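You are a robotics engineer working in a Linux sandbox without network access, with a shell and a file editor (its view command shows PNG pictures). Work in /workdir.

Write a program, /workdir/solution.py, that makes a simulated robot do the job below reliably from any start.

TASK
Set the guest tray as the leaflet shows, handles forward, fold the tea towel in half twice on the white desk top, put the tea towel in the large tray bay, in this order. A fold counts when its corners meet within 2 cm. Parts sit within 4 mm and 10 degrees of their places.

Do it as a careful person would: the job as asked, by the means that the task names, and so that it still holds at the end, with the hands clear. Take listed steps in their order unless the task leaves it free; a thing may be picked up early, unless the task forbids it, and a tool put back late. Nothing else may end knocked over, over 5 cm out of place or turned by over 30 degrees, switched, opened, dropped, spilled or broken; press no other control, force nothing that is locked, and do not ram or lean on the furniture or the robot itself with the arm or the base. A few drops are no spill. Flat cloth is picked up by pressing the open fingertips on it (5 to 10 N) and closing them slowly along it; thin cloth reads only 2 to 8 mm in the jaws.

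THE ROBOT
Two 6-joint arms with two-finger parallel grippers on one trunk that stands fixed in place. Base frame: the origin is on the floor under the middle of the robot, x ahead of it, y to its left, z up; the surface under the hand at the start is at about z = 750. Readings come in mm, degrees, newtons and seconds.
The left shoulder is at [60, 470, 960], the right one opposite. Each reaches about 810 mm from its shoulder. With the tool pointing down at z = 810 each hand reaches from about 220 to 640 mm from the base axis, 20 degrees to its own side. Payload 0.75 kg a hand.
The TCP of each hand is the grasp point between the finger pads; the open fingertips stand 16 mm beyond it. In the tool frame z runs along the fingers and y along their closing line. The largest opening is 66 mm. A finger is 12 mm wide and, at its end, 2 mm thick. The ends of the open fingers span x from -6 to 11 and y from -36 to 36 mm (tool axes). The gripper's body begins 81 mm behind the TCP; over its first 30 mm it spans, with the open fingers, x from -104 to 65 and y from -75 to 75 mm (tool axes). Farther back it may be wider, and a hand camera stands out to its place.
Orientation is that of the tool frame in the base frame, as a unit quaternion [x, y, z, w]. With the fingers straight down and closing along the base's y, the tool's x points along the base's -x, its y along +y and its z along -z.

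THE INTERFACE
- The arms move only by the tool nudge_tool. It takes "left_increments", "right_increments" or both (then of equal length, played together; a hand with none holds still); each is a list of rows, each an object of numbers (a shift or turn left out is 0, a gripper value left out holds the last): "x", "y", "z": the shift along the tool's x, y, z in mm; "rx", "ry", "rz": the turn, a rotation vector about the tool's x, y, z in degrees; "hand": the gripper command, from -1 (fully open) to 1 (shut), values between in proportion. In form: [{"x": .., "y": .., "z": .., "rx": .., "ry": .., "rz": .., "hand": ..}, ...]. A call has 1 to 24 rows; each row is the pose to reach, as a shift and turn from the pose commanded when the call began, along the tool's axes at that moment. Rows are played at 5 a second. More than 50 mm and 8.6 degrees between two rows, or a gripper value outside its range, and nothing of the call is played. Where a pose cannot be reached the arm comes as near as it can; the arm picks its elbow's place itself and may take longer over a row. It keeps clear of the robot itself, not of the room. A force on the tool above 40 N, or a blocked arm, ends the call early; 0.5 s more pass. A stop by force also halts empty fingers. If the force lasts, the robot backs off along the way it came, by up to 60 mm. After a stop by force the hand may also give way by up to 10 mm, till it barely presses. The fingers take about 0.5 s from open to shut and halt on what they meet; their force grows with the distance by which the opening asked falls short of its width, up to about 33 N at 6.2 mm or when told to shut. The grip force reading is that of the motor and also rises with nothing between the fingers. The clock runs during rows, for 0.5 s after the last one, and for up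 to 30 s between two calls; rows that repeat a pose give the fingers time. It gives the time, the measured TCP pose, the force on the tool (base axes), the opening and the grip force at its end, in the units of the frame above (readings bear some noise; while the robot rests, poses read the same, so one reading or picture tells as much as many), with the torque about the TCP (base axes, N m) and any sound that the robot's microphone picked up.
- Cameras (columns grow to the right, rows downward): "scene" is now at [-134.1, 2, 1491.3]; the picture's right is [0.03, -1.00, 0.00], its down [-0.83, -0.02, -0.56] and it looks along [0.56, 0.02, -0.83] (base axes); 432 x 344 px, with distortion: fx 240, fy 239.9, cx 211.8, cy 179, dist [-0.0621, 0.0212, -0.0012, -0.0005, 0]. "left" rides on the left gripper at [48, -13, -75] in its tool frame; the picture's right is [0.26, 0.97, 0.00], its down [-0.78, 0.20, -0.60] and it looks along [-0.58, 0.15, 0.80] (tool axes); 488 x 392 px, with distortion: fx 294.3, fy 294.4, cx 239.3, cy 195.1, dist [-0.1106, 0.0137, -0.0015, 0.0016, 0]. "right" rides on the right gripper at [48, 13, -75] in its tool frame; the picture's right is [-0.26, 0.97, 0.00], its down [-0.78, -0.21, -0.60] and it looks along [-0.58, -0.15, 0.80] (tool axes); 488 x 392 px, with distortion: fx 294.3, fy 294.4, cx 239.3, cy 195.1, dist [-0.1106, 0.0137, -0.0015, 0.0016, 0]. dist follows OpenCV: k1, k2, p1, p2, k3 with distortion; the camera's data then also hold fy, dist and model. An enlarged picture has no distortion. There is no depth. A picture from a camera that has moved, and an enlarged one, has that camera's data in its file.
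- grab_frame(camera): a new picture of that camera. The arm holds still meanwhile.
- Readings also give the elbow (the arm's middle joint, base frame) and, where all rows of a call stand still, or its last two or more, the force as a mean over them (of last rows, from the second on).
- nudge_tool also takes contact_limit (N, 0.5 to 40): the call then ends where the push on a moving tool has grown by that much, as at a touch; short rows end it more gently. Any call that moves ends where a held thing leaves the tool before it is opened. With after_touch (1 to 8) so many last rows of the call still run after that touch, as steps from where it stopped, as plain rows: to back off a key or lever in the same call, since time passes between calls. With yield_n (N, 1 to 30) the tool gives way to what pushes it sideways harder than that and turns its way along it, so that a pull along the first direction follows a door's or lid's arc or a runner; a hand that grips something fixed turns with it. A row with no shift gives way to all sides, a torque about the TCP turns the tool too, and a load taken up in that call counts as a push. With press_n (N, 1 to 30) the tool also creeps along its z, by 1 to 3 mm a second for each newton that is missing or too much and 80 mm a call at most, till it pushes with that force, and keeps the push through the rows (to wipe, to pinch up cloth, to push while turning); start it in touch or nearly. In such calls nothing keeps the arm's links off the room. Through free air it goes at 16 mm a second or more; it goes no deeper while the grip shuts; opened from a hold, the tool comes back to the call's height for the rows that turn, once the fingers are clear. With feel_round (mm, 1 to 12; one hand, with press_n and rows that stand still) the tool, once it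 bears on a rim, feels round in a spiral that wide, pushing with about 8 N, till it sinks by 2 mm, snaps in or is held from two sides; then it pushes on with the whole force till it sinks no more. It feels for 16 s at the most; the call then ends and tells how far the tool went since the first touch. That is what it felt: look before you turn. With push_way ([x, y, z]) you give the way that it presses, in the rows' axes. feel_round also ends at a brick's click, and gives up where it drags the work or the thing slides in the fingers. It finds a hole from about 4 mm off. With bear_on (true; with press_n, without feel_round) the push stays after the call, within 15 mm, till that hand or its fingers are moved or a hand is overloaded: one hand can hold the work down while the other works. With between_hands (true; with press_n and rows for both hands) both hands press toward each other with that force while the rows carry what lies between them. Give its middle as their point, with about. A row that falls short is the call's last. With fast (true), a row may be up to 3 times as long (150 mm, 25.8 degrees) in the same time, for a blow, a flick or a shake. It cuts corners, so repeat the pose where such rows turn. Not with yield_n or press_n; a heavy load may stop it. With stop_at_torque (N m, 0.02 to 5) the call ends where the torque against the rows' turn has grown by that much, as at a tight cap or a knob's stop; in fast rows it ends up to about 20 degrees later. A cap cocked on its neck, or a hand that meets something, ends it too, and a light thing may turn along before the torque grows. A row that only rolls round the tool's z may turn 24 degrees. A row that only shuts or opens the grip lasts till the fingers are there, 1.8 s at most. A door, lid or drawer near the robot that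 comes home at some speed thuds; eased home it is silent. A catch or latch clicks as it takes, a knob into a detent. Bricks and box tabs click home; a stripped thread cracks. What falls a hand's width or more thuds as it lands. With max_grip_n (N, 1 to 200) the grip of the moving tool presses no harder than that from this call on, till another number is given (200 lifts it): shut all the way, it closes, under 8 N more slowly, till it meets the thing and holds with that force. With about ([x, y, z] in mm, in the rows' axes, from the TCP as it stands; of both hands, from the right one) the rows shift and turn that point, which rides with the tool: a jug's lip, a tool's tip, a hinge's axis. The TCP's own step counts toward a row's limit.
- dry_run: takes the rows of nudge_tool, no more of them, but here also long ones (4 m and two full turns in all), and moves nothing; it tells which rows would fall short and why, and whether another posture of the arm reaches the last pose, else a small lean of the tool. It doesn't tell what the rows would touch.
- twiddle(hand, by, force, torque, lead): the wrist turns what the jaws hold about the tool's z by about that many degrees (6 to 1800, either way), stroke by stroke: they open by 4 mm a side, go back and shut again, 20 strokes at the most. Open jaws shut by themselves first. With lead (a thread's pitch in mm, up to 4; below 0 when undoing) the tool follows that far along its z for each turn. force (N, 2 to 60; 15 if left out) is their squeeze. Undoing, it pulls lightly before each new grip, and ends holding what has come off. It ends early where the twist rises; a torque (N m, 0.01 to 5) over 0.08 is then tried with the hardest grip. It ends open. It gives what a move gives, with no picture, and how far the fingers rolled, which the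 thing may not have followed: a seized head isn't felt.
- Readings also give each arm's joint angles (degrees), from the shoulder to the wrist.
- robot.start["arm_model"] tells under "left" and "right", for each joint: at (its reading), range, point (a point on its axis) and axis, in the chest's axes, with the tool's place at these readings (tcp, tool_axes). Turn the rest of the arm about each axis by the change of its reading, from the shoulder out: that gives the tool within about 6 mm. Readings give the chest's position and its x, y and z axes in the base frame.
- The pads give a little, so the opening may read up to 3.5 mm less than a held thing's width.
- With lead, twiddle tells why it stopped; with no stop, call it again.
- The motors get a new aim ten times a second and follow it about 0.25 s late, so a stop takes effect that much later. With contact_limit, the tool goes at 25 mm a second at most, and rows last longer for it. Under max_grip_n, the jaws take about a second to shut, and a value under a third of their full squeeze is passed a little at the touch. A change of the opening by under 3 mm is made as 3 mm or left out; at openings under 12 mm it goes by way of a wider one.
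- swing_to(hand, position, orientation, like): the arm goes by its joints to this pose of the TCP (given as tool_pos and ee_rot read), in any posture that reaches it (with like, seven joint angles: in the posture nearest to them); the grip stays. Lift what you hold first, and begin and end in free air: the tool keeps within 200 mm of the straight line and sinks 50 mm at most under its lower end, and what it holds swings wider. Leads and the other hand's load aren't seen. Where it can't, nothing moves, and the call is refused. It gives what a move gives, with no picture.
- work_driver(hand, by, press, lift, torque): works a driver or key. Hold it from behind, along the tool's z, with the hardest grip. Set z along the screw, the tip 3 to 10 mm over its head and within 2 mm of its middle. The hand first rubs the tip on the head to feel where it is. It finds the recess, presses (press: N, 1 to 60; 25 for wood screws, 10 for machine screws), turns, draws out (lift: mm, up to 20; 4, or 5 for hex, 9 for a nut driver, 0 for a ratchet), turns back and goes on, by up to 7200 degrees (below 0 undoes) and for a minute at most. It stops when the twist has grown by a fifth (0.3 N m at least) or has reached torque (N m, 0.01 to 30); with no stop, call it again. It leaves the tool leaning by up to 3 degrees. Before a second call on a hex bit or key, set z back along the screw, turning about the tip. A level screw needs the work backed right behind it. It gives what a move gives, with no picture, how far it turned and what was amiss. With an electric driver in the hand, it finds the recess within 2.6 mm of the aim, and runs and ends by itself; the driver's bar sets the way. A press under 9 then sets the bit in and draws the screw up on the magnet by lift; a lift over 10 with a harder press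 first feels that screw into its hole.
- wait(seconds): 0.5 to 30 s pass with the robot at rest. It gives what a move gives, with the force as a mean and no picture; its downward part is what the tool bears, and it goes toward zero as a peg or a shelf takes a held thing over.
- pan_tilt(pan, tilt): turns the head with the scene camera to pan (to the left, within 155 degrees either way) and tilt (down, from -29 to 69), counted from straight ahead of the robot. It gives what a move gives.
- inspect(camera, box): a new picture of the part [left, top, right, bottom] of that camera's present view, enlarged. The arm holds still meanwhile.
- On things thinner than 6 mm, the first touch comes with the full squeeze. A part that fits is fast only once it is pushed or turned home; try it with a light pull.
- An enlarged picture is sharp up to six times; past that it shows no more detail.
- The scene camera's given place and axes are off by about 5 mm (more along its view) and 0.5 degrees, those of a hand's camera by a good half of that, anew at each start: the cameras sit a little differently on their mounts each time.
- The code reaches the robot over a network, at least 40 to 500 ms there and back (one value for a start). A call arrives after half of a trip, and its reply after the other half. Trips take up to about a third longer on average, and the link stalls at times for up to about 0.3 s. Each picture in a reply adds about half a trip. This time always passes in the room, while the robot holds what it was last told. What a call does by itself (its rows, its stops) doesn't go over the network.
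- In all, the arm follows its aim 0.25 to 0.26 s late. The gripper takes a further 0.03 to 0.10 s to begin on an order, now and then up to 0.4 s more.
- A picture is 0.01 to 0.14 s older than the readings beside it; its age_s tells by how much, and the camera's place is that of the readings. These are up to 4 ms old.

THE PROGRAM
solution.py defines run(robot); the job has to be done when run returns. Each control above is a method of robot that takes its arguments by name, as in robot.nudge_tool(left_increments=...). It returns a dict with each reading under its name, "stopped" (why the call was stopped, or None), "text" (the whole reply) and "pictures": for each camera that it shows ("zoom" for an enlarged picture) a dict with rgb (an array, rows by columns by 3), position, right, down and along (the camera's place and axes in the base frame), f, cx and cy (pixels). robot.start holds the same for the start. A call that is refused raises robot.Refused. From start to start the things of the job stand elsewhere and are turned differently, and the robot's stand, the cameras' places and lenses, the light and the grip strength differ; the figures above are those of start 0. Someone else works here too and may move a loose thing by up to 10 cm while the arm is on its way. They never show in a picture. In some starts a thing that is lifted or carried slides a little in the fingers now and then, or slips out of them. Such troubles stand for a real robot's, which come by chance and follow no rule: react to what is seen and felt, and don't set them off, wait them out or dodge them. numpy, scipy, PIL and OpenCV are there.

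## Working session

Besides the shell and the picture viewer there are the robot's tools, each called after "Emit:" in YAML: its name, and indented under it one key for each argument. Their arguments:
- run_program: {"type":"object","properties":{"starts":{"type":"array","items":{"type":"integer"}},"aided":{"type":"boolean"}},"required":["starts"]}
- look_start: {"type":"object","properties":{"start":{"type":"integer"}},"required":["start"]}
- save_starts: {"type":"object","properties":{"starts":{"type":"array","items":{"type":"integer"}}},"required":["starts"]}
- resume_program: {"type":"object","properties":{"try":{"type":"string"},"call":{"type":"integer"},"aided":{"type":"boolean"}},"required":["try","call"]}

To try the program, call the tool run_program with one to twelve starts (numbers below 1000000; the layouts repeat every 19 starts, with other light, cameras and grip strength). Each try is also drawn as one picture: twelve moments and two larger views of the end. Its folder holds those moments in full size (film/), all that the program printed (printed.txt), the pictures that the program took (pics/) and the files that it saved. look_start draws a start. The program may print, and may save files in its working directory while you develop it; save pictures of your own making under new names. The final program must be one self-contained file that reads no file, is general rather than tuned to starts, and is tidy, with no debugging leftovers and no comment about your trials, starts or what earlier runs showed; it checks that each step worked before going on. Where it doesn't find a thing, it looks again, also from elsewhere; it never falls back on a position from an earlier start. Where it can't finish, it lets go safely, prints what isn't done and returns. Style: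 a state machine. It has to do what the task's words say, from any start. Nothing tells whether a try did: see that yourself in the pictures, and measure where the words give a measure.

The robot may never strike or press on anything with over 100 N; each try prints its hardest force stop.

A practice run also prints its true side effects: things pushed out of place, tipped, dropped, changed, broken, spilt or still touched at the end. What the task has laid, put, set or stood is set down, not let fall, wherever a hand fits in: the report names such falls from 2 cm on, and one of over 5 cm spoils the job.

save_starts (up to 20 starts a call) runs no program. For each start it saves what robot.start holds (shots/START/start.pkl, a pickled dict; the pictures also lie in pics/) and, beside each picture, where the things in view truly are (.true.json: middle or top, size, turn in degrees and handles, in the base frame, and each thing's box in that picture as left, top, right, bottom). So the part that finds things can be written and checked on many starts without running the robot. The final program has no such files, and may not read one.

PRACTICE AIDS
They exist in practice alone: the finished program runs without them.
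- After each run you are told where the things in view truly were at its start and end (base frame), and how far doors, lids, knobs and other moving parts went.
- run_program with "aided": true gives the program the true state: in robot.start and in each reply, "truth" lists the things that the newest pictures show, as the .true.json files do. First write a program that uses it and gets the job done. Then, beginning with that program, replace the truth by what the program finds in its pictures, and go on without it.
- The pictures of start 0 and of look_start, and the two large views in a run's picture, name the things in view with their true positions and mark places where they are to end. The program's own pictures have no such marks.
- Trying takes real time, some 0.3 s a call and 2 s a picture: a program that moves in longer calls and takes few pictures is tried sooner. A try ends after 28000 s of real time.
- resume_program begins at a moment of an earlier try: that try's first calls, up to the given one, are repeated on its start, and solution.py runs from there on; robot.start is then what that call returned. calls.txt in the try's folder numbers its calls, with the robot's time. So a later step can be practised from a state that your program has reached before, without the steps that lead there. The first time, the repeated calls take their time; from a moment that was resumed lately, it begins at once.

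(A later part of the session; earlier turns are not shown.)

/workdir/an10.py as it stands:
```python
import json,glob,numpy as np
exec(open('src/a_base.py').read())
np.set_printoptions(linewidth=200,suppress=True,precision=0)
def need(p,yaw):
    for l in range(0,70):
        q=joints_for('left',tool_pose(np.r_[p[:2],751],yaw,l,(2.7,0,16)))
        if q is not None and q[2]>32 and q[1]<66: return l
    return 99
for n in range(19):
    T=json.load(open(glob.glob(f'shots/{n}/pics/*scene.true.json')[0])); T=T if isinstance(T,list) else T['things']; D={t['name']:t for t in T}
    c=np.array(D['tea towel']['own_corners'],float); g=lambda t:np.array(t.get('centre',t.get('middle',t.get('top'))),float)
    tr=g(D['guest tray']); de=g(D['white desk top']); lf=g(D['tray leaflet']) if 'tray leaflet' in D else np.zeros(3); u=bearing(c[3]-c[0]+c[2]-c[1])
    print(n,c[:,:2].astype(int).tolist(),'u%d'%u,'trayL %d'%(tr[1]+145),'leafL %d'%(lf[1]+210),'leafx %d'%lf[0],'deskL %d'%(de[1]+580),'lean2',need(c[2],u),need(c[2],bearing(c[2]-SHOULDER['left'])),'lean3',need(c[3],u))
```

```bash
cd /workdir && cat src/c_cell.py dev1.py mk.sh mock.py cmp3.py sheet.py
```

```text
# --------------------------------------------------------------- work cell

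TRAY_FLOOR = DESK + 5
RINGS_TO_BAY = 171.0
SEARCH_LOW, SEARCH_HIGH = np.array([180.0, -620.0]), np.array([800.0, 660.0])
SHEET_HALF_WIDTH, SHEET_LENGTH, SHEET_SLOPE = 210.0, 300.0, np.array([0.49, 0.0, 0.872])


def box_corners(low, high, top=DESK + 70):
    return np.array([(x, y, z) for x in (low[0], high[0]) for y in (low[1], high[1]) for z in (DESK, top)])


def gripper_points(opening=66.0):
    """Points on the outside of the fingers and of the gripper's body, in the tool frame."""
    points = []
    for back in (0, 8, 16, 26, 36, 50, 65, 80, 97):
        points += [(x, side * (opening / 2 + y), 16 - back) for side in (1, -1) for y in (0, 2.5 + .41 * back)
                   for x in np.linspace(max(-3 - .35 * back, -28), min(8.5 + .22 * back, 24), 3)]
    for x, y, z in (((-30, 30), 75, (-81, -115)), ((-104, -50), 27, (-84, -140)), ((36, 66), 30, (-66, -100)),
                    ((-40, 50), 38, (-115, -200))):
        points += [(a, b, c) for a in np.linspace(*x, 4) for b in np.linspace(-y, y, 2 + y // 10) for c in z]
    return np.array(points, float)


GRIPPER = gripper_points()


class Cell:
    """The two arms, the cameras, and what is known of the desk."""

    def __init__(self, robot):
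        self.robot, self.world = robot, World()
        self.arms = {side: Arm(robot, side, lambda side=side: self.world.x[self.world.arm[side]]) for side in SIDES}
        self.overview = Picture("scene", robot.start["pictures"]["scene"])
        self.leaflet = None

    def photo(self, arm):
        picture = Picture(arm.side, self.robot.grab_frame(camera=arm.side)["pictures"][arm.side], arm)
        self.world.aim(picture)
        return picture

    def zoom(self, points):
        """An enlarged scene picture that takes in these points."""
        self.world.aim(self.overview)
        pixels = np.clip(self.overview.pixels(points), 0, np.array(self.overview.light.shape[::-1]) - 1)
        box = [int(value) for value in np.r_[pixels.min(0), np.ceil(pixels.max(0))]]
        picture = Picture("scene", self.robot.inspect(camera="scene", box=box)["pictures"]["zoom"])
        self.world.aim(picture)
        return picture

    def park(self, arm):
        """Take an arm up and aside, out of the scene camera's view."""
        outward = np.sign(SHOULDER[arm.side][1])
        self.travel(arm, tool_pose(np.array([300, 540 * outward, DESK + 260]), 10 * outward, 0))

    def clearance(self, points, but=()):
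        """Least gap between the points (..., n, 3) and the desk, the leaflet and the standing things."""
        world = self.world
        gaps = [points[..., 2] - TRAY_FLOOR]
        for thing in world.holders + world.cups:
            if thing.found and thing not in but:
                offset = points - world.top(thing)
                gaps.append(np.maximum(np.linalg.norm(offset[..., :2], axis=-1) - thing.top_radius, offset[..., 2]))
                if thing.kind == "holder":
                    gaps.append(self.handle_gap(points, thing))
        if self.leaflet is not None:
            x, y, z = np.moveaxis(apply(inverse(self.leaflet), points), -1, 0)
            ahead = z * SHEET_SLOPE[0] - x * SHEET_SLOPE[2]
            gaps.append(np.max([ahead, abs(y) - SHEET_HALF_WIDTH, z - SHEET_LENGTH * SHEET_SLOPE[2]], 0) - 5)
        return np.min(gaps, 0).min(-1)

    def handle_gap(self, points, holder):
        offset = points - self.world.top(holder) - 41 * heading(holder.handle())
        return np.maximum(np.linalg.norm(offset[..., :2], axis=-1) - 9, offset[..., 2])

    def travel(self, arm, goal, body=GRIPPER, but=()):
        """Move through free air to a pose, by the first of some routes that is clear."""
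        start, end = arm.q, arm.solve(goal)
        if end is None:
            raise Trouble(f"a pose is beyond the reach of the {arm.side} arm")

        def gap(q):
            return self.clearance(apply(arm.tool(q), body), but)

        def lifted(q, height, back):
            tool = raised(arm.tool(q), height)
            tool[:2, 3] -= back * heading(q[0])[:2]
            return arm.solve(tool) if arm.margin(tool) > -8 else q

        wanted, rated = min(12, gap(start) - 2, gap(end) - 2), []
        for height, back in ((0, 0), (0, 50), (40, 0), (40, 60), (40, 130), (100, 30), (100, 130)):
            route = [start, lifted(start, height, back), lifted(end, height, back), end] if height + back else [start, end]
            least = min(gap(q) for a, b in zip(route, route[1:])
                        for q in np.linspace(a, b, 3 + int(abs(b - a).max() / 3)))
            rated.append((least, route))
            if least >= wanted:
                break
        arm.swing(max(rated, key=lambda pair: pair[0])[1])

    def find_rings(self):
        """Find the tray by its four rings."""
        world, low, high = self.world, np.array([330.0, -260.0]), np.array([660.0, 320.0])
        for _ in range(2):
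            picture = self.zoom(box_corners(low, high, DESK + 20))
            feet = [world.foot(ring) for ring in world.rings if world.spot(picture, ring, low, high, TRAY_FLOOR, .1)]
            if len(feet) < 2:
                low, high = SEARCH_LOW, SEARCH_HIGH
                continue
            low, high = np.min(feet, 0)[:2] - 110, np.max(feet, 0)[:2] + 110
        if len(world.learn(picture, world.rings)[0]) < 4:
            raise Trouble("the tray's rings were not found")

    def tray(self):
        """Pose of the tray: at the middle of the row of rings, x pointing away from the large bay."""
        feet = np.array([self.world.foot(ring) for ring in self.world.rings])
        row = np.linalg.svd(feet - feet.mean(0))[2][0]
        return pose(feet.mean(0), turn([0, 0, bearing(row * np.sign(row[1])) - 90]))

    def find_leaflet(self):
        """Find the leaning sheet behind the tray by its outline: it is warmer in tone than the room."""
        middle = self.tray()[:3, 3] * [1, 1, 0] + [90, -70, DESK]
        picture = self.zoom(np.vstack([box_corners(middle - [60, 300, 0], middle + [0, 300, 0]), middle + [200, 0, 280]]))
        warmth = (picture.rgb[..., 0] - picture.rgb[..., 2]) / picture.light

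        def outline(grow):
            corners = [side * (SHEET_HALF_WIDTH + grow) * heading(90) + up * SHEET_SLOPE for side, up in
                       ((1, -grow), (-1, -grow), (-1, SHEET_LENGTH + grow), (1, SHEET_LENGTH + grow))]
            return np.linspace(corners, np.roll(corners, 1, 0), 14)[1:-1].reshape(-1, 3)

        places, rated = middle + np.mgrid[-60:61:3, -120:121:3, 0:1].reshape(3, -1).T, []
        for yaw in range(-9, 10, 2):
            inside, outside = (sample(warmth, picture.pixels(places[:, None] + outline(grow) @ turn([0, 0, yaw]).T))
                               for grow in (-4, 4))
            scores = np.tanh((inside - outside) / .06).mean(1)
            rated.append((scores.max(), pose(places[np.argmax(scores)], turn([0, 0, yaw]))))
        score, self.leaflet = max(rated, key=lambda pair: pair[0])
        self.last_score = score
        if score < 0.25:
            raise Trouble("the leaflet was not found")

    def find_things(self, things):
        """Find holders and cups afresh, first beside the tray and then anywhere on the desk."""
        world, beside = self.world, self.tray()[1, 3] - 130
        for thing in things:
            thing.found = False
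        for low, high in (((180, -600), (790, beside)), ((180, -640), (520, beside + 40)), ((450, -640), (800, beside + 40)),
                          ((180, beside - 40), (640, beside + 320)), ((180, beside + 240), (800, 660))):
            lost = [thing for thing in things if not thing.found]
            if not lost:
                break
            picture = self.zoom(box_corners(low, high))
            spotted = [thing for thing in lost if world.spot(picture, thing, low, high, DESK + 3, 3)]
            for thing in world.learn(picture, spotted + world.rings)[1]:
                thing.found = thing.kind == "ring"

    def calibrate(self, arm):
        """Show the rings to a hand's camera from several sides, to learn the errors of its arm."""
        world, tray, side = self.world, self.tray(), np.sign(SHOULDER[arm.side][1])
        views = [(25, 0, 18, (-50, 0, 185)), (45, -85, 8, (-70, 0, 130)), (50, -40, 30, (-20, 0, 125)),
                 (70, 25, 0, (-60, 0, 150)), (30, -15, 5, (-200, 0, 190))]
        if arm.side == "left":
            views += [(60, -55, 25, (-190, 0, 300)), (60, -100, 25, (-170, 0, 290))]
        confirmed = 0
        for along, yaw, lean, at in views:
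            goal = tool_pose(apply(tray, (0, along * side, 0)), yaw * side, lean, at)
            for _ in range(20):
                if arm.margin(goal) < 12 or self.clearance(apply(goal, GRIPPER)) < 25:
                    goal[:3, 3] += 6 * unit(SHOULDER[arm.side] - goal[:3, 3])
            self.travel(arm, goal)
            picture = self.photo(arm)
            if not confirmed:
                world.seat_camera(picture)
            seen, _ = world.learn(picture, None if confirmed else world.rings, doubt=(64, 24, 12)[min(confirmed, 2)])
            confirmed += len(seen) >= 2
        if confirmed < 3:
            raise Trouble(f"the {arm.side} hand's camera did not find the rings")

import pickle, time
LOG = []
class Rec:
    def __init__(s, robot): s.r = robot; s.start = robot.start; s.Refused = robot.Refused; LOG.append(('start', {}, robot.start)); s.truth = robot.start.get('truth'); s.clock=0
    def __getattr__(s, n):
        def f(**k):
            r = getattr(s.r, n)(**k); LOG.append((n, k, r))
            if r.get('truth'): s.truth = r['truth']
            s.clock=r.get('clock',s.clock)
            return r
        return f
np.set_printoptions(linewidth=200, suppress=True, precision=1)
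DBG=open('dbg.txt','w')
def dbg(*a): print(*a,file=DBG,flush=True)
_learn=World.learn
def learn(self,picture,*a,**k):
    self.reset(self.jitter,0,JITTER_SPREAD); c0=self.frames(picture,self.x)[0]; r=_learn(self,picture,*a,**k)
    d=np.eye(4) if c0 is None else inverse(c0)@self.frames(picture,self.x)[0]
    dbg('   learn',len(LOG)-1,picture.name,len(r[0]),'missed',[str(m) for m in r[1]],'jump',d[:3,3],turn_vector(d),'jit',np.round(abs(self.x[self.jitter]/JITTER_SPREAD).max(),1)); return r
World.learn=learn
def run(robot):
    t = time.time()
    try: main(Rec(robot))
    finally:
        pickle.dump(LOG, open('log.pkl', 'wb')); print('real', round(time.time() - t), 'cpu', round(time.process_time()))
cd /workdir; cat src/[a-z]_*.py dev1.py "$@" > solution.py; python3 names.py; date
import sys,os,pickle,runpy,numpy as np,traceback
from scipy.spatial.transform import Rotation as Ro
LOGF=os.environ.get('LOGF','/workdir/runs/011_start20/log.pkl'); LOG=pickle.load(open(LOGF,'rb'))
class Refused(Exception): pass
class Mock:
    Refused=Refused
    def __init__(s):
        s.start=LOG[0][2]; s.state={k:v for k,v in s.start.items() if k!='pictures'}; s.n=0
    def nudge_tool(s,**k):
        s.n+=1
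        for side in('left','right'):
            rows=k.get(side+'_increments')
            if not rows: continue
            assert len(rows)<=24
            p,R=np.array(s.state[side+'_tool_pos']),Ro.from_quat(s.state[side+'_ee_rot']); lp,lr=np.zeros(3),Ro.identity(); m=3 if k.get('fast') else 1
            for r in rows:
                d=np.array([r.get(a,0) for a in 'xyz']); q=Ro.from_rotvec(np.radians([r.get(a,0) for a in('rx','ry','rz')]))
                if np.linalg.norm(d-lp)>50*m or np.degrees((lr.inv()*q).magnitude())>8.6*m: raise Refused(f'row too far {d-lp} {np.degrees((lr.inv()*q).as_rotvec())}')
                lp,lr=d,q; s.state['clock']+=.2
                if 'hand' in r: s.state[side+'_opening']=max(2.1,33*(1-r['hand']))
            s.state[side+'_tool_pos']=(p+R.apply(lp)).tolist(); s.state[side+'_ee_rot']=(R*lr).as_quat().tolist()
        s.state['clock']+=.7
        return dict(s.state,stopped=None,pictures={})
    def inspect(s,**k): return [r for n,_,r in LOG if n=='inspect'][-1]
    def grab_frame(s,camera): return dict(pictures={camera:s.start['pictures'][camera]})
    def wait(s,seconds): return dict(s.state,stopped=None,pictures={})
for n in sys.argv[1:]:
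    d=f'/tmp/mock/start{n}'; os.makedirs(d,exist_ok=True); os.chdir(d); os.environ['MOCK']='1'; m=Mock()
    try: runpy.run_path('/workdir/solution.py')['run'](m); print(n,'ok',m.n,round(m.state['clock']))
    except Exception: print(n,traceback.format_exc(limit=-3))
import sys,re,glob,numpy as np,ast
for run in sys.argv[1:]:
  for d in sorted(glob.glob(f'runs/{run}_*'),key=lambda s:int(s.split('start')[1])):
    out=[d.split('start')[1]]; prev=None
    for l in open(d+'/dbg.txt'):
        if l.startswith('VARIANT'): out.append(l[8:].strip()+' |')
        if 'closed' in l: out.append('o%.1f'%float(l.split()[-1]))
        if 'left the tool' in l or 'stopped' in l: out.append('STOP')
        m=re.match(r'  towel (\w*) (\d+) (\[\[.*\]\]) (\S+) (\S+)',l)
        if m:
            c=np.array(ast.literal_eval(m[3]),float); u=c[3]-c[0]; u[2]=0; u/=np.linalg.norm(u)+1e-9
            if m[1] in('SECOND','BAY'): u=np.array([0,1,0.])
            v=np.array([-u[1],u[0],0]); f=lambda w:'(%d,%d,%d)'%(round(w@u),round(w@v),w[2])
            if m[1] in('MID','FLAP'): out.append('N'+f(c[1]-c[0])+'F'+f(c[2]-c[3])+'d%d/%d'%(np.linalg.norm(c[0]-prev[0]),np.linalg.norm(c[3]-prev[3])))
            if m[1] in('MID','FLAP','begin'): prev=c
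            if m[1] in('SECOND','BAY'): out.append(m[1][:3]+' 10'+f(c[1]-c[0])+' 23'+f(c[2]-c[3])+' 30'+f(c[3]-c[0])+' max %d'%max(np.linalg.norm(a-b) for a in c for b in c))
    print(*out)
import os,pickle,glob,re,cv2,numpy as np,sys
# sheet.py RUN tags crop(l,t,r,b) [starts]
run,tags=sys.argv[1],sys.argv[2].split(','); l_,t_,r_,b_=map(int,sys.argv[3].split(',')); cols=[]
for d in sorted(glob.glob(f'runs/{run}_*'),key=lambda s:int(s.split('start')[1])):
    if sys.argv[4:] and d.split('start')[1] not in sys.argv[4:]: continue
    LOG=pickle.load(open(d+'/log.pkl','rb')); p=[]
    for l in open(d+'/dbg.txt'):
        m=re.match(r'  towel (\S*) (\d+) ',l)
        if m and m[1] in tags:
            x=LOG[int(m[2])][2]['pictures']['zoom']['rgb']; p.append(np.clip(x[t_:b_,l_:r_].astype(float)*135/np.median(x),0,255).astype(np.uint8))
    if not p: continue
    im=np.vstack(p)[:,:,::-1].copy(); cv2.putText(im,d.split('start')[1],(3,14),0,0.5,(0,255,255),1); cols.append(im)
H=max(len(c) for c in cols); cv2.imwrite(os.environ.get('OUT','v/a.png'),np.hstack([np.pad(c,((0,H-len(c)),(0,0),(0,0))) for c in cols]))
```

```bash
cd /workdir && cat cl2.py cl3.py e12.py; python3 cmp3.py runs/019*
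```

```text
import os
from scipy.interpolate import PchipInterpolator
NUMBER=int(os.getcwd().split('start')[-1]) if 'start' in os.getcwd() else 0
FLAT=np.array([1,1,0.]); OFFSET=np.zeros(3); TIPS=np.array([2.7,0,16])
def towel(robot,tag=''):
    for t in robot.truth:
        if t['name']=='tea towel':
            c=np.array(t['own_corners'],float); dbg('  towel',tag,len(LOG)-1,c.astype(int).tolist(),t['lies_open'],t['top_z'],'near',(c[1]-c[0]),'far',(c[2]-c[3])); return c
def snap(C,tag='',box=((220,100),(780,630),760)):
    C.pic=C.zoom(box_corners(*box)); return towel(C.robot,tag)+OFFSET
def away(C,tag='',**k):
    L=C.arms['left']; C.park(L); return snap(C,tag,**k)
def tips_pose(L,p,yaw,tilt=np.zeros(3),toward=None,elbow=34):
    toward=bearing(p-SHOULDER['left']) if toward is None else toward
    for l in range(0,60):
        R=turn(-l*heading(toward+90))@turn(np.cross(tilt,UP))@turn([0,0,yaw])@turn([0,180,0]); T=pose(p-R@TIPS,R)
        low=min((R@(x,y,0))[2] for x in(-4.5,4.8) for y in(-1,1)); T=raised(T,-low)
        q=L.solve(T)
        if q is not None and q[2]>elbow and q[1]<65.5:
            if L.margin(T)<0: raise Trouble(f'limit {q}')
            return T
    raise Trouble('reach')
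def tips(L): return apply(L.tool(),TIPS)
def yaw_of(L): return bearing(L.tool()[:3,1])-90
def pushway(L):
    t=L.tool(); J=np.array([apply(L.tool(L.q+.1*s),(0,0,16))-apply(t,(0,0,16)) for s in np.eye(6)])/.1
    give=J.T@(np.array([.15,.15,.125,.5,.5,.5])*J[:,2]); return (t[:3,:3].T@-unit(give)).tolist()
def flat_pose(L,g,yaw): return tips_pose(L,g,yaw,toward=yaw if abs(wrap(yaw-bearing(g-SHOULDER['left'])))<90 else yaw+180)
def pinch(C,g,yaw,w=24,N=7,z=DESK+1):
    L=C.arms['left']; g=np.array([g[0],g[1],z]); T=flat_pose(L,g,yaw)
    C.travel(L,raised(T,35)); L.jaws(w,w); L.line(raised(T,8)); L.line(raised(T,1.5),6); L.settle(apply(T,TIPS)+UP*1.5,TIPS,1.5,1)
    L.jaws(*[w]*8,press_n=N,push_way=pushway(L))
    L.jaws(*np.linspace(w,0,int(w/4)+1),0,0,press_n=N,push_way=pushway(L)); dbg('    closed',len(LOG)-1,'g',g,'yaw',round(yaw),'off',tips(L)-g,'open',L.opening); C.photo(L); L.last_way*=0
    return L.opening>.6
def carry(L,poses,speed=14):
    poses=[L.tool()]+list(poses); R0=poses[0][:3,:3]
    v=np.array([np.r_[apply(T,TIPS),turn_vector(T[:3,:3]@R0.T)] for T in poses]); d=np.r_[0,np.cumsum(np.linalg.norm(np.diff(v,axis=0),axis=1)+.01)]; f=PchipInterpolator(d/d[-1],v)
    def at(t): x=f(t); R=turn(x[3:])@R0; return pose(x[:3]-R@TIPS,R)
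    r=L.follow(at,speed); dbg('    led',tips(L),r and r[:60],'open',L.opening); return r
def arch(L,t,H,yaw1,tilt=np.zeros(3)):
    g,yaw0=tips(L),yaw_of(L); yaw1=yaw0+wrap(yaw1-yaw0)
    return [tips_pose(L,g+(t-g)*s+UP*H*h,yaw0+(yaw1-yaw0)*s,tilt*s) for s,h in ((.25,.57),(.5,1),(.75,.6),(1,0))]
def setup(robot):
    C=Cell(robot); L,R=C.arms['left'],C.arms['right']; W=C.world
    C.park(L); C.park(R)
    if not os.environ.get('MOCK'): C.find_rings(); C.find_leaflet(); C.calibrate(L); C.park(L)
    return C
def wedge(C,near,reach=25):
    pts,rgb,sh=C.pic.plan(752,near-reach-60,near+reach+60,1.5); f=np.log((rgb[...,1]+3)/(rgb[...,2]+3)); lo=np.percentile(f[sh],15)
    f=np.clip((f-lo-.075)/.03,-1,1)*sh; sq=square_of_shifts(54,1.5).reshape(73,73,2)[...,::-1]; best=(-1,)
    for b in range(0,360,4):
        a1,a2=sq@heading(b-45)[:2],sq@heading(b+45)[:2]; m=np.minimum(a1,a2); k=np.clip(m/1.5,-1,1)*(abs(m)<9)*(np.maximum(a1,a2)<45); k=np.where(k>0,k/k[k>0].sum(),k/-k[k<0].sum())/2
        r=cv2.filter2D(f.astype(np.float32),-1,k)*(np.linalg.norm((pts-near)[...,:2],axis=-1)<reach)
        if r.max()>best[0]: best=r.max(),pts.reshape(-1,3)[r.argmax()],b
    C.score=best[0]; return best[1:]
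def begin(robot):
    C=setup(robot); c=snap(C,'begin'); OFFSET[:]=np.median([wedge(C,p)[0]-p for p in c if p[0]>270],0)*FLAT; dbg('offset',OFFSET); return C,c+OFFSET
def axes(c): return unit((c[2]+c[3]-c[0]-c[1])*FLAT),unit((c[0]+c[3]-c[1]-c[2])*FLAT)
def hand_yaw(closing,like): return like+(closing-90-like+90)%180-90

BOX=((220,100),(780,630),850)

def lift(L,h):
    T=raised(L.tool(),h); carry(L,[T if L.margin(T)>8 else tips_pose(L,tips(L)+UP*h,yaw_of(L))],10)
def mid_fold(C,c,H,beyond,shift):
    L=C.arms['left']; u,v=axes(c); pinch(C,(c[1]+c[2])/2+8*v,bearing(u),24); c=snap(C); along=(tips(L)-(c[1]+c[2])/2)@u
    carry(L,arch(L,(c[0]+c[3])/2*FLAT+beyond*v+(shift+along)*u+UP*(DESK+8),H,bearing(u))); comb(C,v,11); return away(C,'MID')
def comb(C,out,z,far=30,w=12,tilt=np.zeros(3)):
    L=C.arms['left']; C.photo(L); L.jaws(w,w); p=tips(L)*FLAT
    carry(L,[tips_pose(L,p+s*far*out+UP*(DESK+z+h),yaw_of(L),tilt) for s,h in ((.4,0),(1,3))],6); lift(L,30); C.photo(L)
def iron(C,p,yaw):
    L=C.arms['left']; L.jaws(0,0); T=tips_pose(L,p*FLAT+UP*(DESK+4),yaw); carry(L,[tips_pose(L,p*FLAT+UP*(DESK+40),yaw)]); carry(L,[T],6); L.jaws(*[0]*10,press_n=4,push_way=pushway(L)); C.photo(L); L.last_way*=0; lift(L,35); C.photo(L)
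def flap(C,c,far,hl,edge,pitch,z,ironed,FH=110,short=8):
    L=C.arms['left']; i,j=(2,3) if far>0 else (1,0); w=hl+2
    for attempt in range(3):
        p,b=wedge(C,c[i]); dbg('   wedge',p-c[i],b,C.score); u=unit((c[3]-c[0])*FLAT); out=heading(bearing(u)+90-40*far*(1-edge)); yaw0=hand_yaw(b-45*far*edge,-30*far)
        C.travel(L,raised(flat_pose(L,p+10*heading(b)+22*heading(yaw0+180),yaw0),55)); L.jaws(40,40); C.pic=C.photo(L); p2,b2=wedge(C,p,12); dbg('   hand',p2-c[i],b2,C.score)
        if C.score>.7: p,b=p2,b2
        way=b-45*far*edge; yaw0=hand_yaw(way,yaw0)
        if pinch(C,p+(hl-w/2)*heading(way)+edge*10*heading(way+90*far),yaw0,w):
            c=snap(C); t=c[j]*FLAT-short*out-edge*10*far*u+UP*(DESK+z); tilt=pitch*np.cross(u,UP)
            if not carry(L,arch(L,t,FH,hand_yaw(bearing(out),yaw0),tilt)): break
        L.jaws(w,w); lift(L,30); c=away(C,'MISS'); hl+=2; w+=2
    snap(C); comb(C,out,11,tilt=tilt); c=away(C,'FLAP')
    if ironed: iron(C,c[i]-4*out,hand_yaw(bearing(out),yaw0)); c=away(C,'FLAP')
    return c
def second(C,c,w2,pitch,shallow,offset=3):
    L=C.arms['left']; u=unit((c[3]-c[0])*FLAT); v=np.cross(UP,u); yaw=bearing(u)-90; g=(c[0]+c[3])/2*FLAT-74*v+offset*u
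    pinch(C,g,yaw,w2,z=DESK+3); snap(C); carry(L,[tips_pose(L,g+UP*(DESK+110),yaw),tips_pose(L,g+UP*(DESK+240),yaw)],10); snap(C,'hang',BOX)
    tray=C.tray() if C.leaflet is not None else pose((530,30,755)); way=-tray[:3,1]; end=apply(tray,(-RINGS_TO_BAY+10,180,0))*FLAT; yaw=bearing(way)+90; length=216-w2/2
    P=lambda s,h,l:tips_pose(L,end-s*way+UP*(DESK+9+h),yaw,-way*pitch*l)
    carry(L,[P(length+shallow,length+25,.3)],10); snap(C,'turned',BOX)
    carry(L,[P(length+shallow-25,length+2,.3),P(length-45,length-42,.5)],10); snap(C,'touched',BOX); carry(L,[P(length/2,length/2-8,.8),P(35,22,1),P(0,0,1)],10); snap(C,'laid',BOX); C.photo(L)
    grip=tips(L); L.jaws(10,20,20); L.line(L.tool()@pose((0,0,-45)),8); C.photo(L); return away(C,'SECOND'),grip,way,yaw,tray
def to_bay(C,grip,way,yaw,tray,inset,w,H):
    L=C.arms['left']; box=((220,-150),(620,460),800); pinch(C,grip-inset*way,yaw,w,z=DESK+6); g=tips(L)*FLAT; snap(C,'held',box)
    end=apply(tray,(-RINGS_TO_BAY,-90,0))*FLAT; P=lambda p,h:tips_pose(L,p+UP*(DESK+h),yaw,toward=bearing(way))
    carry(L,[P(g+8*way,28),P(g+40*way,H),P((g+end)/2,H)],8); snap(C,'half',box); carry(L,[P(end-50*way,H-5),P(end,17)],8); snap(C,'in',box)
    L.jaws(10,20,20); L.line(L.tool()@pose((0,0,-45)),8); C.photo(L); return away(C,'BAY',box=box)
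if os.environ.get('MOCK'):
    STATE=[np.array([[315,513,752],[301,219,751],[718,202,754],[727,500,752.]])]
    def towel(robot,tag=''):
        c=STATE[0]
        if tag=='MID': c[1],c[2]=(420,320,751),(560,310,751)
        if tag=='FLAP': i=2 if c[2,1]<400 else 1; c[i]=c[3 if i==2 else 0]
        return c.copy()
    def wedge(C,p,r=0): C.score=1; return p,56 if p[0]>480 else 100
def lean_of(T): return np.degrees(np.arccos(-T[2,2]))
def best_pinch(L,p,b,hl,w,allow=(0,20,-20,45,-45)):
    opts=[]
    for d in allow:
        way=b+d; yaw=hand_yaw(way,bearing(p-SHOULDER['left'])*.7); g=p+(hl-w/2)*heading(way)+10*d/45*heading(way-90)
        try: opts.append((max(lean_of(flat_pose(L,g*FLAT+UP*DESK,yaw)),15)+.3*abs(d),d,g,yaw))
        except Trouble: pass
    return min(opts,key=lambda o:o[0])[1:]
def corner(C,c,i,j,bj,H,z=20,hl=24,short=8,allow=(0,20,-20,45,-45),tag='FLAP',relook=False):
    L=C.arms['left']; w=hl+2
    for attempt in range(3):
        p,b=wedge(C,c[i]); dbg('   wedge',p-c[i],b,C.score); d,g,yaw0=best_pinch(L,p,b,hl,w,allow)
        C.travel(L,raised(flat_pose(L,g*FLAT+UP*DESK+22*heading(yaw0+180),yaw0),55)); L.jaws(40,40); C.pic=C.photo(L); p2,b2=wedge(C,p,12); dbg('   hand',p2-c[i],b2,C.score,'d',d)
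        if C.score>.7: p,b=p2,b2
        d,g,yaw0=best_pinch(L,p,b,hl,w,(d,)); out=heading(bj+180-d); yaw1=yaw0+wrap(bearing(out)-b-d)
        if pinch(C,g,yaw0,w):
            aim=lambda c:c[j]*FLAT-short*out+10*d/45*np.cross(out,UP)+UP*(DESK+z)
            c=snap(C); path=arch(L,aim(c),H,yaw1)
            if relook:
                if not carry(L,path[:3]):
                    c=snap(C,'3/4')
                    if not carry(L,[tips_pose(L,aim(c),yaw1)]): break
            elif not carry(L,path): break
        L.jaws(w,w); lift(L,30); c=away(C,'MISS'); hl+=2; w+=2
    snap(C); comb(C,out,11); return away(C,tag)
def edge_fold(C,c,dist,H,beyond=-20,z=8,now=None):
    L=C.arms['left']; u=unit((c[3]-c[0])*FLAT); v=np.cross(UP,u); e=unit((c[1]-c[2])*FLAT); n=np.cross(e,UP); n=n*np.sign(n@v)
    if now:  n=np.cross(UP,-e)
    pinch(C,c[2]+dist*e+8*n,hand_yaw(bearing(n),0),24); c=snap(C)
    carry(L,arch(L,c[3]*FLAT-dist*u+beyond*v+UP*(DESK+z),H,bearing(u))); comb(C,v,11); return away(C,'MID')
def middle(C,g,yaw,w2,length,shallow,high=240,tag='SECOND',endy=180):
    L=C.arms['left']; g=g*FLAT
    pinch(C,g,yaw,w2,z=DESK+3); snap(C); carry(L,[tips_pose(L,g+UP*(DESK+110),yaw)],10); snap(C,'lift',BOX); carry(L,[tips_pose(L,g+UP*(DESK+high),yaw)],10); snap(C,'hang',BOX)
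    tray=C.tray() if C.leaflet is not None else pose((530,30,755)); way=-tray[:3,1]; end=apply(tray,(-RINGS_TO_BAY+10+(60 if tag!='SECOND' else 0),endy,0))*FLAT; yaw=bearing(way)+90; length=length-w2/2
    P=lambda s,h,l:tips_pose(L,end-s*way+UP*(DESK+9+h),yaw,-way*35*l)
    carry(L,[P(length+shallow,max(length+25,high-20),.3)],10); snap(C,'turned',BOX)
    carry(L,[P(length+shallow*.4-5,length+2,.3),P(length-45,length-42,.5)],10); snap(C,'touched',BOX); carry(L,[P(length/2,length/2-8,.8),P(35,22,1),P(0,0,1)],10); snap(C,'laid',BOX); C.photo(L)
    grip=tips(L); L.jaws(10,20,20); L.line(L.tool()@pose((0,0,-45)),8); C.photo(L); return away(C,tag),grip,way,yaw,tray
STARTS=[203+19*k for k in range(24)]
def flap2(C,c,far,d,H,z=20,hl=22,short=8,relook=True):
    L=C.arms['left']; i,j=(2,3) if far>0 else (1,0); w=hl+2; u=unit((c[3]-c[0])*FLAT); v=np.cross(UP,u)
    for attempt in range(3):
        p,b=wedge(C,c[i]); dbg('   wedge',p-c[i],b,C.score); turned=45*far*(d>0); way=b-turned; yaw0=hand_yaw(way,-30*far)
        C.travel(L,raised(flat_pose(L,p+10*heading(b)+22*heading(yaw0+180),yaw0),55)); L.jaws(40,40); C.pic=C.photo(L); p2,b2=wedge(C,p,12); dbg('   hand',p2-c[i],b2,C.score)
        if C.score>.7: p,b=p2,b2
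        way=b-turned; yaw0=hand_yaw(way,yaw0); out=v if d else heading(bearing(v)-40*far); yaw1=yaw0+wrap(bearing(out)-way)
        if pinch(C,p+(hl-w/2)*heading(way)+d*heading(way+90*far),yaw0,w):
            aim=lambda c:c[j]*FLAT-short*out-d*far*u+UP*(DESK+z)
            c=snap(C); path=arch(L,aim(c),H,yaw1)
            if not carry(L,path[:2]):
                c2=snap(C,'apex')
                if not relook: c2=c
                path[2][:3,3]+=(c2[j]-c[j])*FLAT*.5
                if not carry(L,[path[2],tips_pose(L,aim(c2),yaw1)]): break
        L.jaws(w,w); lift(L,30); c=away(C,'MISS'); hl+=2; w+=2
    snap(C,'down'); comb(C,out,11); return away(C,'FLAP')
def direct(C,c,d,hl,H,z,short=10,zc=16):
    L=C.arms['left']; u=unit((c[3]-c[0])*FLAT); v=np.cross(UP,u); w=hl+2; p=(c[0]+c[1])/2*FLAT; way=heading(bearing(u)-45*(d==0)); out=heading(bearing(u)+45*(d==0))
    if d==0: p=p+min((c[1]-c[0])@way,0)*0
    yaw0=hand_yaw(bearing(way),-90 if d else -100); 
    pinch(C,p+(hl-w/2)*way-d*v,yaw0,w,z=DESK+3); c=snap(C); yaw1=yaw0+wrap(bearing(out)-bearing(way))
    aim=lambda c:(c[2]+c[3])/2*FLAT-d*v-short*out+UP*(DESK+z)
    path=arch(L,aim(c),H,yaw1); carry(L,path[:2]); c=snap(C,'hang'); carry(L,[path[2],tips_pose(L,aim(c),yaw1)]); snap(C,'down'); comb(C,out,zc,w=16); return away(C,'SECOND')
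def main(robot):
    k=STARTS.index(NUMBER); C,c=begin(robot); L=C.arms['left']
    V=[(150,0,150,0,130),(165,0,150,0,110),(150,0,170,0,110),(165,0,170,0,130),(150,40,130,40,110),(165,40,150,40,110),(150,60,130,60,110),(165,60,110,60,90),(150,40,160,40,130),(165,60,150,60,130),(150,25,150,25,110),(150,80,120,80,100)][k%12]
    S=[('M',1),('C',0,26,190,25),('E',74,24,190,25),('M',-1),('M',1),('E',50,24,190,35),('M',-1),('C',0,26,200,35),('M',1),('E',74,18,190,30),('M',-1),('M',1),
       ('C',0,34,190,25),('M',-1),('M',1),('E',74,24,200,45),('M',-1),('M',1),('C',0,22,190,25),('M',1),('E',40,24,190,25),('M',-1),('M',1),('M',-1)][k]
    dbg('VARIANT',*V,*S); c=mid_fold(C,c,V[0],-20,-3)
    for far in ((1,-1) if k<12 else (-1,1)): c=flap2(C,c,far,*(V[1:3] if far>0 else V[3:5]))
    u=unit((c[3]-c[0]+c[2]-c[1])*FLAT); v=np.cross(UP,u)
    if S[0]=='M': middle(C,c.mean(0)-74*v+3*u,bearing(u)-90*S[1],44,216,40)
    else: direct(C,c,*S[1:])
if os.environ.get('MOCK'):
    STATE=[np.array([[302,592,752],[281,298,751],[697,271,754],[713,568,752.]])]; N=[0]
    def towel(robot,tag=''):
        c=STATE[0]
        if tag=='MID': c[1],c[2]=(440,400,751),(560,390,751)
        if tag=='FLAP': i=2 if (c[2,1]<400 and STARTS.index(NUMBER)<12) or c[1,1]>500 else 1; c[i]=c[3 if i==2 else 0]
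        return c.copy()
    def wedge(C,p,r=0): C.score=1; return p,(50 if p[0]>480 else 112)
```

```bash
cd /workdir && python3 cmp3.py 019; python3 an10.py; python3 - <<'E'
import json
t=json.load(open('shots/0/pics/000_scene.true.json')) if __import__('os').path.exists('shots/0/pics/000_scene.true.json') else None
import glob
print(glob.glob('shots/0/**',recursive=True))
print(t)
E
```

```text
203 150 0 150 0 130 M 1 | o2.2 N(155,-168,-1)F(-97,-134,1)d2/14 o1.5 N(140,-182,-1)F(-50,-14,0)d57/60 o1.8 N(4,-1,6)F(-38,-11,0)d1/0 o3.3 SEC 10(-13,-5,-5) 23(-2,-24,1) 30(22,-15,-3) max 47
222 165 0 150 0 110 C 0 26 190 25 | o2.2 N(162,-190,-1)F(-177,-180,1)d9/15 o1.9 N(162,-190,-1)F(10,-1,4)d4/5 o2.2 N(10,-5,6)F(-2,18,3)d2/1 o2.2 SEC 10(-63,-175,92) 23(20,2,0) 30(-71,-168,73) max 207
241 150 0 170 0 110 E 74 24 190 25 | o2.4 N(145,-172,-1)F(-170,-161,2)d5/12 o1.8 N(136,-181,-1)F(6,12,6)d7/2 o1.9 N(13,2,8)F(0,17,5)d1/0 o2.4 STOP SEC 10(1,-13,8) 23(17,-1,5) 30(-35,-411,0) max 412
260 165 0 170 0 130 M -1 | o2.0 N(169,-183,-1)F(-170,-179,2)d5/13 o1.9 N(165,-187,-1)F(5,0,11)d6/8 o1.9 N(11,4,6)F(-4,9,10)d1/4 o3.1 SEC 10(-18,-12,4) 23(-19,-20,0) 30(-39,-11,-1) max 65
279 150 40 130 40 110 M 1 | o2.3 N(160,-164,-1)F(-196,-177,2)d2/21 o2.3 N(160,-164,-1)F(-4,10,6)d0/3 o2.0 N(1,14,11)F(-12,13,7)d9/0 o3.4 SEC 10(-8,8,-1) 23(15,20,1) 30(9,1,-1) max 34
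298 165 40 150 40 110 E 50 24 190 35 | o2.0 N(162,-184,-1)F(-168,-160,1)d4/8 o4.3 N(179,-78,-1)F(-14,-14,24)d149/29 o2.6 N(66,-21,3)F(-22,17,13)d24/202 o0.0 SEC 10(-46,-44,1) 23(26,12,14) 30(-43,-79,20) max 92
317 150 60 130 60 110 M -1 | o2.0 N(148,-197,-1)F(-163,-201,2)d1/9 o2.9 N(214,-105,-1)F(-1,-26,-1)d141/28
336 165 60 110 60 90 C 0 26 200 35 | o2.1 N(163,-178,-1)F(-178,-163,1)d11/15 o1.8 N(165,-177,-1)F(0,10,8)d5/6 o1.9 N(26,-6,7)F(-4,25,7)d34/119
355 150 40 160 40 130 M 1 | o2.4 N(148,-195,-1)F(-166,-195,2)d1/8 o2.4 N(147,-197,-1)F(-3,7,6)d1/2 o2.2 N(11,12,5)F(-11,14,3)d7/1 o7.0 SEC 10(-13,1,-4) 23(-14,25,14) 30(-11,-15,0) max 31
374 165 60 150 60 130 E 74 18 190 30 | o2.2 N(163,-179,-1)F(-176,-167,1)d2/8 o2.2 N(156,-185,-1)F(-46,47,1)d1/8 o2.9 N(3,-3,18)F(-19,61,1)d12/146 o0.0 SEC 10(-4,-2,18) 23(64,-2,1) 30(-104,-307,1) max 324
393 150 25 150 25 110 M -1 | o2.2 N(147,-187,-1)F(-169,-188,2)d4/11 o2.4 N(143,-187,-1)F(-2,7,7)d3/4 o2.2 N(6,5,12)F(-2,8,7)d3/0 o8.0 SEC 10(-4,-9,14) 23(-33,5,1) 30(-37,-26,0) max 73
412 150 80 120 80 100 M 1 | o2.0 N(145,-177,-1)F(-173,-175,2)d4/8 o4.1 N(141,-181,-1)F(-29,-37,0)d1/4 o2.3 N(116,-13,2)F(-36,-34,0)d22/48 o2.9 SEC 10(-9,23,-2) 23(3,-23,5) 30(-72,-48,1) max 111
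0 [[232, 465], [337, 190], [725, 341], [615, 617]] u21 trayL 177 leafL 150 leafx 699 deskL 615 lean2 34 26 lean3 0
1 [[315, 513], [301, 219], [718, 202], [727, 500]] u-2 trayL 181 leafL 151 leafx 702 deskL 615 lean2 45 39 lean3 23
2 [[313, 558], [311, 263], [728, 264], [725, 561]] u0 trayL 171 leafL 210 leafx 0 deskL 615 lean2 37 34 lean3 24
3 [[327, 587], [270, 297], [680, 222], [732, 515]] u-10 trayL 161 leafL 173 leafx 704 deskL 614 lean2 23 23 lean3 26
4 [[328, 583], [271, 293], [681, 217], [733, 509]] u-10 trayL 163 leafL 152 leafx 703 deskL 615 lean2 24 24 lean3 26
5 [[265, 469], [300, 178], [714, 232], [672, 526]] u7 trayL 175 leafL 210 leafx 0 deskL 614 lean2 41 33 lean3 7
6 [[303, 545], [260, 253], [673, 196], [712, 491]] u-7 trayL 115 leafL 118 leafx 648 deskL 564 lean2 25 24 lean3 18
7 [[340, 605], [253, 323], [653, 204], [735, 490]] u-16 trayL 194 leafL 210 leafx 0 deskL 614 lean2 18 17 lean3 27
8 [[247, 527], [268, 233], [684, 267], [657, 563]] u4 trayL 127 leafL 109 leafx 651 deskL 564 lean2 21 19 lean3 4
9 [[221, 493], [256, 200], [670, 253], [629, 548]] u7 trayL 114 leafL 105 leafx 659 deskL 564 lean2 19 17 lean3 0
10 [[303, 492], [320, 198], [736, 225], [714, 522]] u3 trayL 171 leafL 136 leafx 704 deskL 614 lean2 99 43 lean3 19
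11 [[300, 528], [340, 236], [753, 298], [706, 591]] u8 trayL 177 leafL 176 leafx 702 deskL 615 lean2 52 41 lean3 20
12 [[290, 517], [364, 232], [767, 341], [686, 628]] u15 trayL 169 leafL 136 leafx 705 deskL 614 lean2 99 43 lean3 16
13 [[302, 592], [281, 298], [697, 271], [713, 568]] u-3 trayL 172 leafL 210 leafx 0 deskL 614 lean2 24 23 lean3 21
14 [[312, 589], [250, 301], [659, 218], [716, 510]] u-11 trayL 189 leafL 168 leafx 704 deskL 615 lean2 18 17 lean3 20
15 [[322, 473], [360, 180], [773, 237], [729, 531]] u7 trayL 163 leafL 210 leafx 0 deskL 614 lean2 99 99 lean3 24
16 [[224, 506], [286, 218], [692, 310], [625, 599]] u12 trayL 183 leafL 168 leafx 693 deskL 615 lean2 21 18 lean3 0
17 [[296, 602], [284, 307], [701, 294], [708, 591]] u-1 trayL 182 leafL 158 leafx 696 deskL 615 lean2 23 22 lean3 21
18 [[294, 572], [245, 281], [657, 217], [701, 511]] u-8 trayL 178 leafL 155 leafx 691 deskL 614 lean2 17 17 lean3 15
['shots/0/', 'shots/0/start.pkl', 'shots/0/pics', 'shots/0/pics/000_scene.png', 'shots/0/pics/000_left.json', 'shots/0/pics/000_left.png', 'shots/0/pics/000_scene.json', 'shots/0/pics/000_scene.true.json', 'shots/0/pics/000_right.true.json', 'shots/0/pics/000_right.png', 'shots/0/pics/000_left.true.json', 'shots/0/pics/000_right.json']
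{'time_s': 0.0, 'things': [{'name': 'guest tray', 'centre': [401.0, 32.0, 760.0], 'size': [290.0, 320.0, 20.0], 'yaw': -90.0, 'tilt': 0, 'foot_top_z': [750.0, 770.0], 'box': [161, 135, 247, 208]}, {'name': 'red cup holder', 'centre': [458.0, -195.0, 776.0], 'size': [59.0, 80.0, 40.0], 'yaw': -180.0, 'tilt': 0, 'foot_top_z': [756.0, 796.0], 'box': [256, 146, 278, 164]}, {'name': 'small white cup', 'centre': [353.0, -282.0, 786.0], 'size': [57.0, 57.0, 60.0], 'yaw': -87.0, 'tilt': 0, 'foot_top_z': [756.0, 816.0], 'box': [286, 166, 306, 188]}, {'name': 'yellow cup holder', 'centre': [294.0, -195.0, 776.0], 'size': [59.0, 80.0, 40.0], 'yaw': -180.0, 'tilt': 0, 'foot_top_z': [756.0, 796.0], 'box': [259, 182, 284, 202]}, {'name': 'small white cup', 'centre': [441.0, -297.0, 786.0], 'size': [57.0, 57.0, 60.0], 'yaw': -117.0, 'tilt': 0, 'foot_top_z': [756.0, 816.0], 'box': [287, 147, 305, 167]}, {'name': 'green cup holder', 'centre': [547.0, -173.0, 776.0], 'size': [59.0, 80.0, 40.0], 'yaw': 88.0, 'tilt': 0, 'foot_top_z': [756.0, 796.0], 'box': [252, 129, 267, 148]}, {'name': 'small white cup', 'centre': [395.0, -429.0, 780.0], 'size': [57.0, 57.0, 60.0], 'yaw': -55.0, 'tilt': 0, 'foot_top_z': [750.0, 810.0], 'box': [323, 159, 343, 180]}, {'name': 'blue cup holder', 'centre': [376.0, -195.0, 776.0], 'size': [59.0, 80.0, 40.0], 'yaw': -180.0, 'tilt': 0, 'foot_top_z': [756.0, 796.0], 'box': [258, 163, 281, 182]}, {'name': 'small white cup', 'centre': [555.0, -249.0, 786.0], 'size': [57.0, 57.0, 60.0], 'yaw': -85.0, 'tilt': 0, 'foot_top_z': [756.0, 816.0], 'box': [271, 125, 286, 144]}, {'name': 'tea towel', 'centre': [478.0, 403.0, 751.0], 'corners': [[725.0, 341.0, 754.0], [615.0, 617.0, 752.0], [232.0, 465.0, 752.0], [337.0, 190.0, 751.0]], 'top_z': 762.0, 'own_corners': [[232.0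, 465.0, 752.0], [337.0, 190.0, 751.0], [725.0, 341.0, 754.0], [615.0, 617.0, 752.0]], 'lies_open': 0.99, 'box': [74, 110, 162, 206]}, {'name': 'white desk top', 'top': [507.0, 35.0, 750.0], 'size': [1160.0, 540.0], 'yaw': -90.0}, {'name': 'large tray bay', 'top': [346.0, 31.0, 755.0], 'size': [280.0, 200.0], 'yaw': -90.0}, {'name': 'cup board', 'centre': [414.0, -250.0, 753.0], 'size': [180.0, 320.0, 6.0], 'yaw': -90.0, 'tilt': 0, 'foot_top_z': [750.0, 756.0], 'box': [255, 137, 312, 208]}, {'name': 'tray leaflet', 'centre': [699.0, -60.0, 883.0], 'size': [420.0, 193.0, 265.0], 'yaw': -90.0, 'tilt': 0, 'foot_top_z': [750.0, 1015.0], 'box': [177, 51, 283, 133]}]}
```

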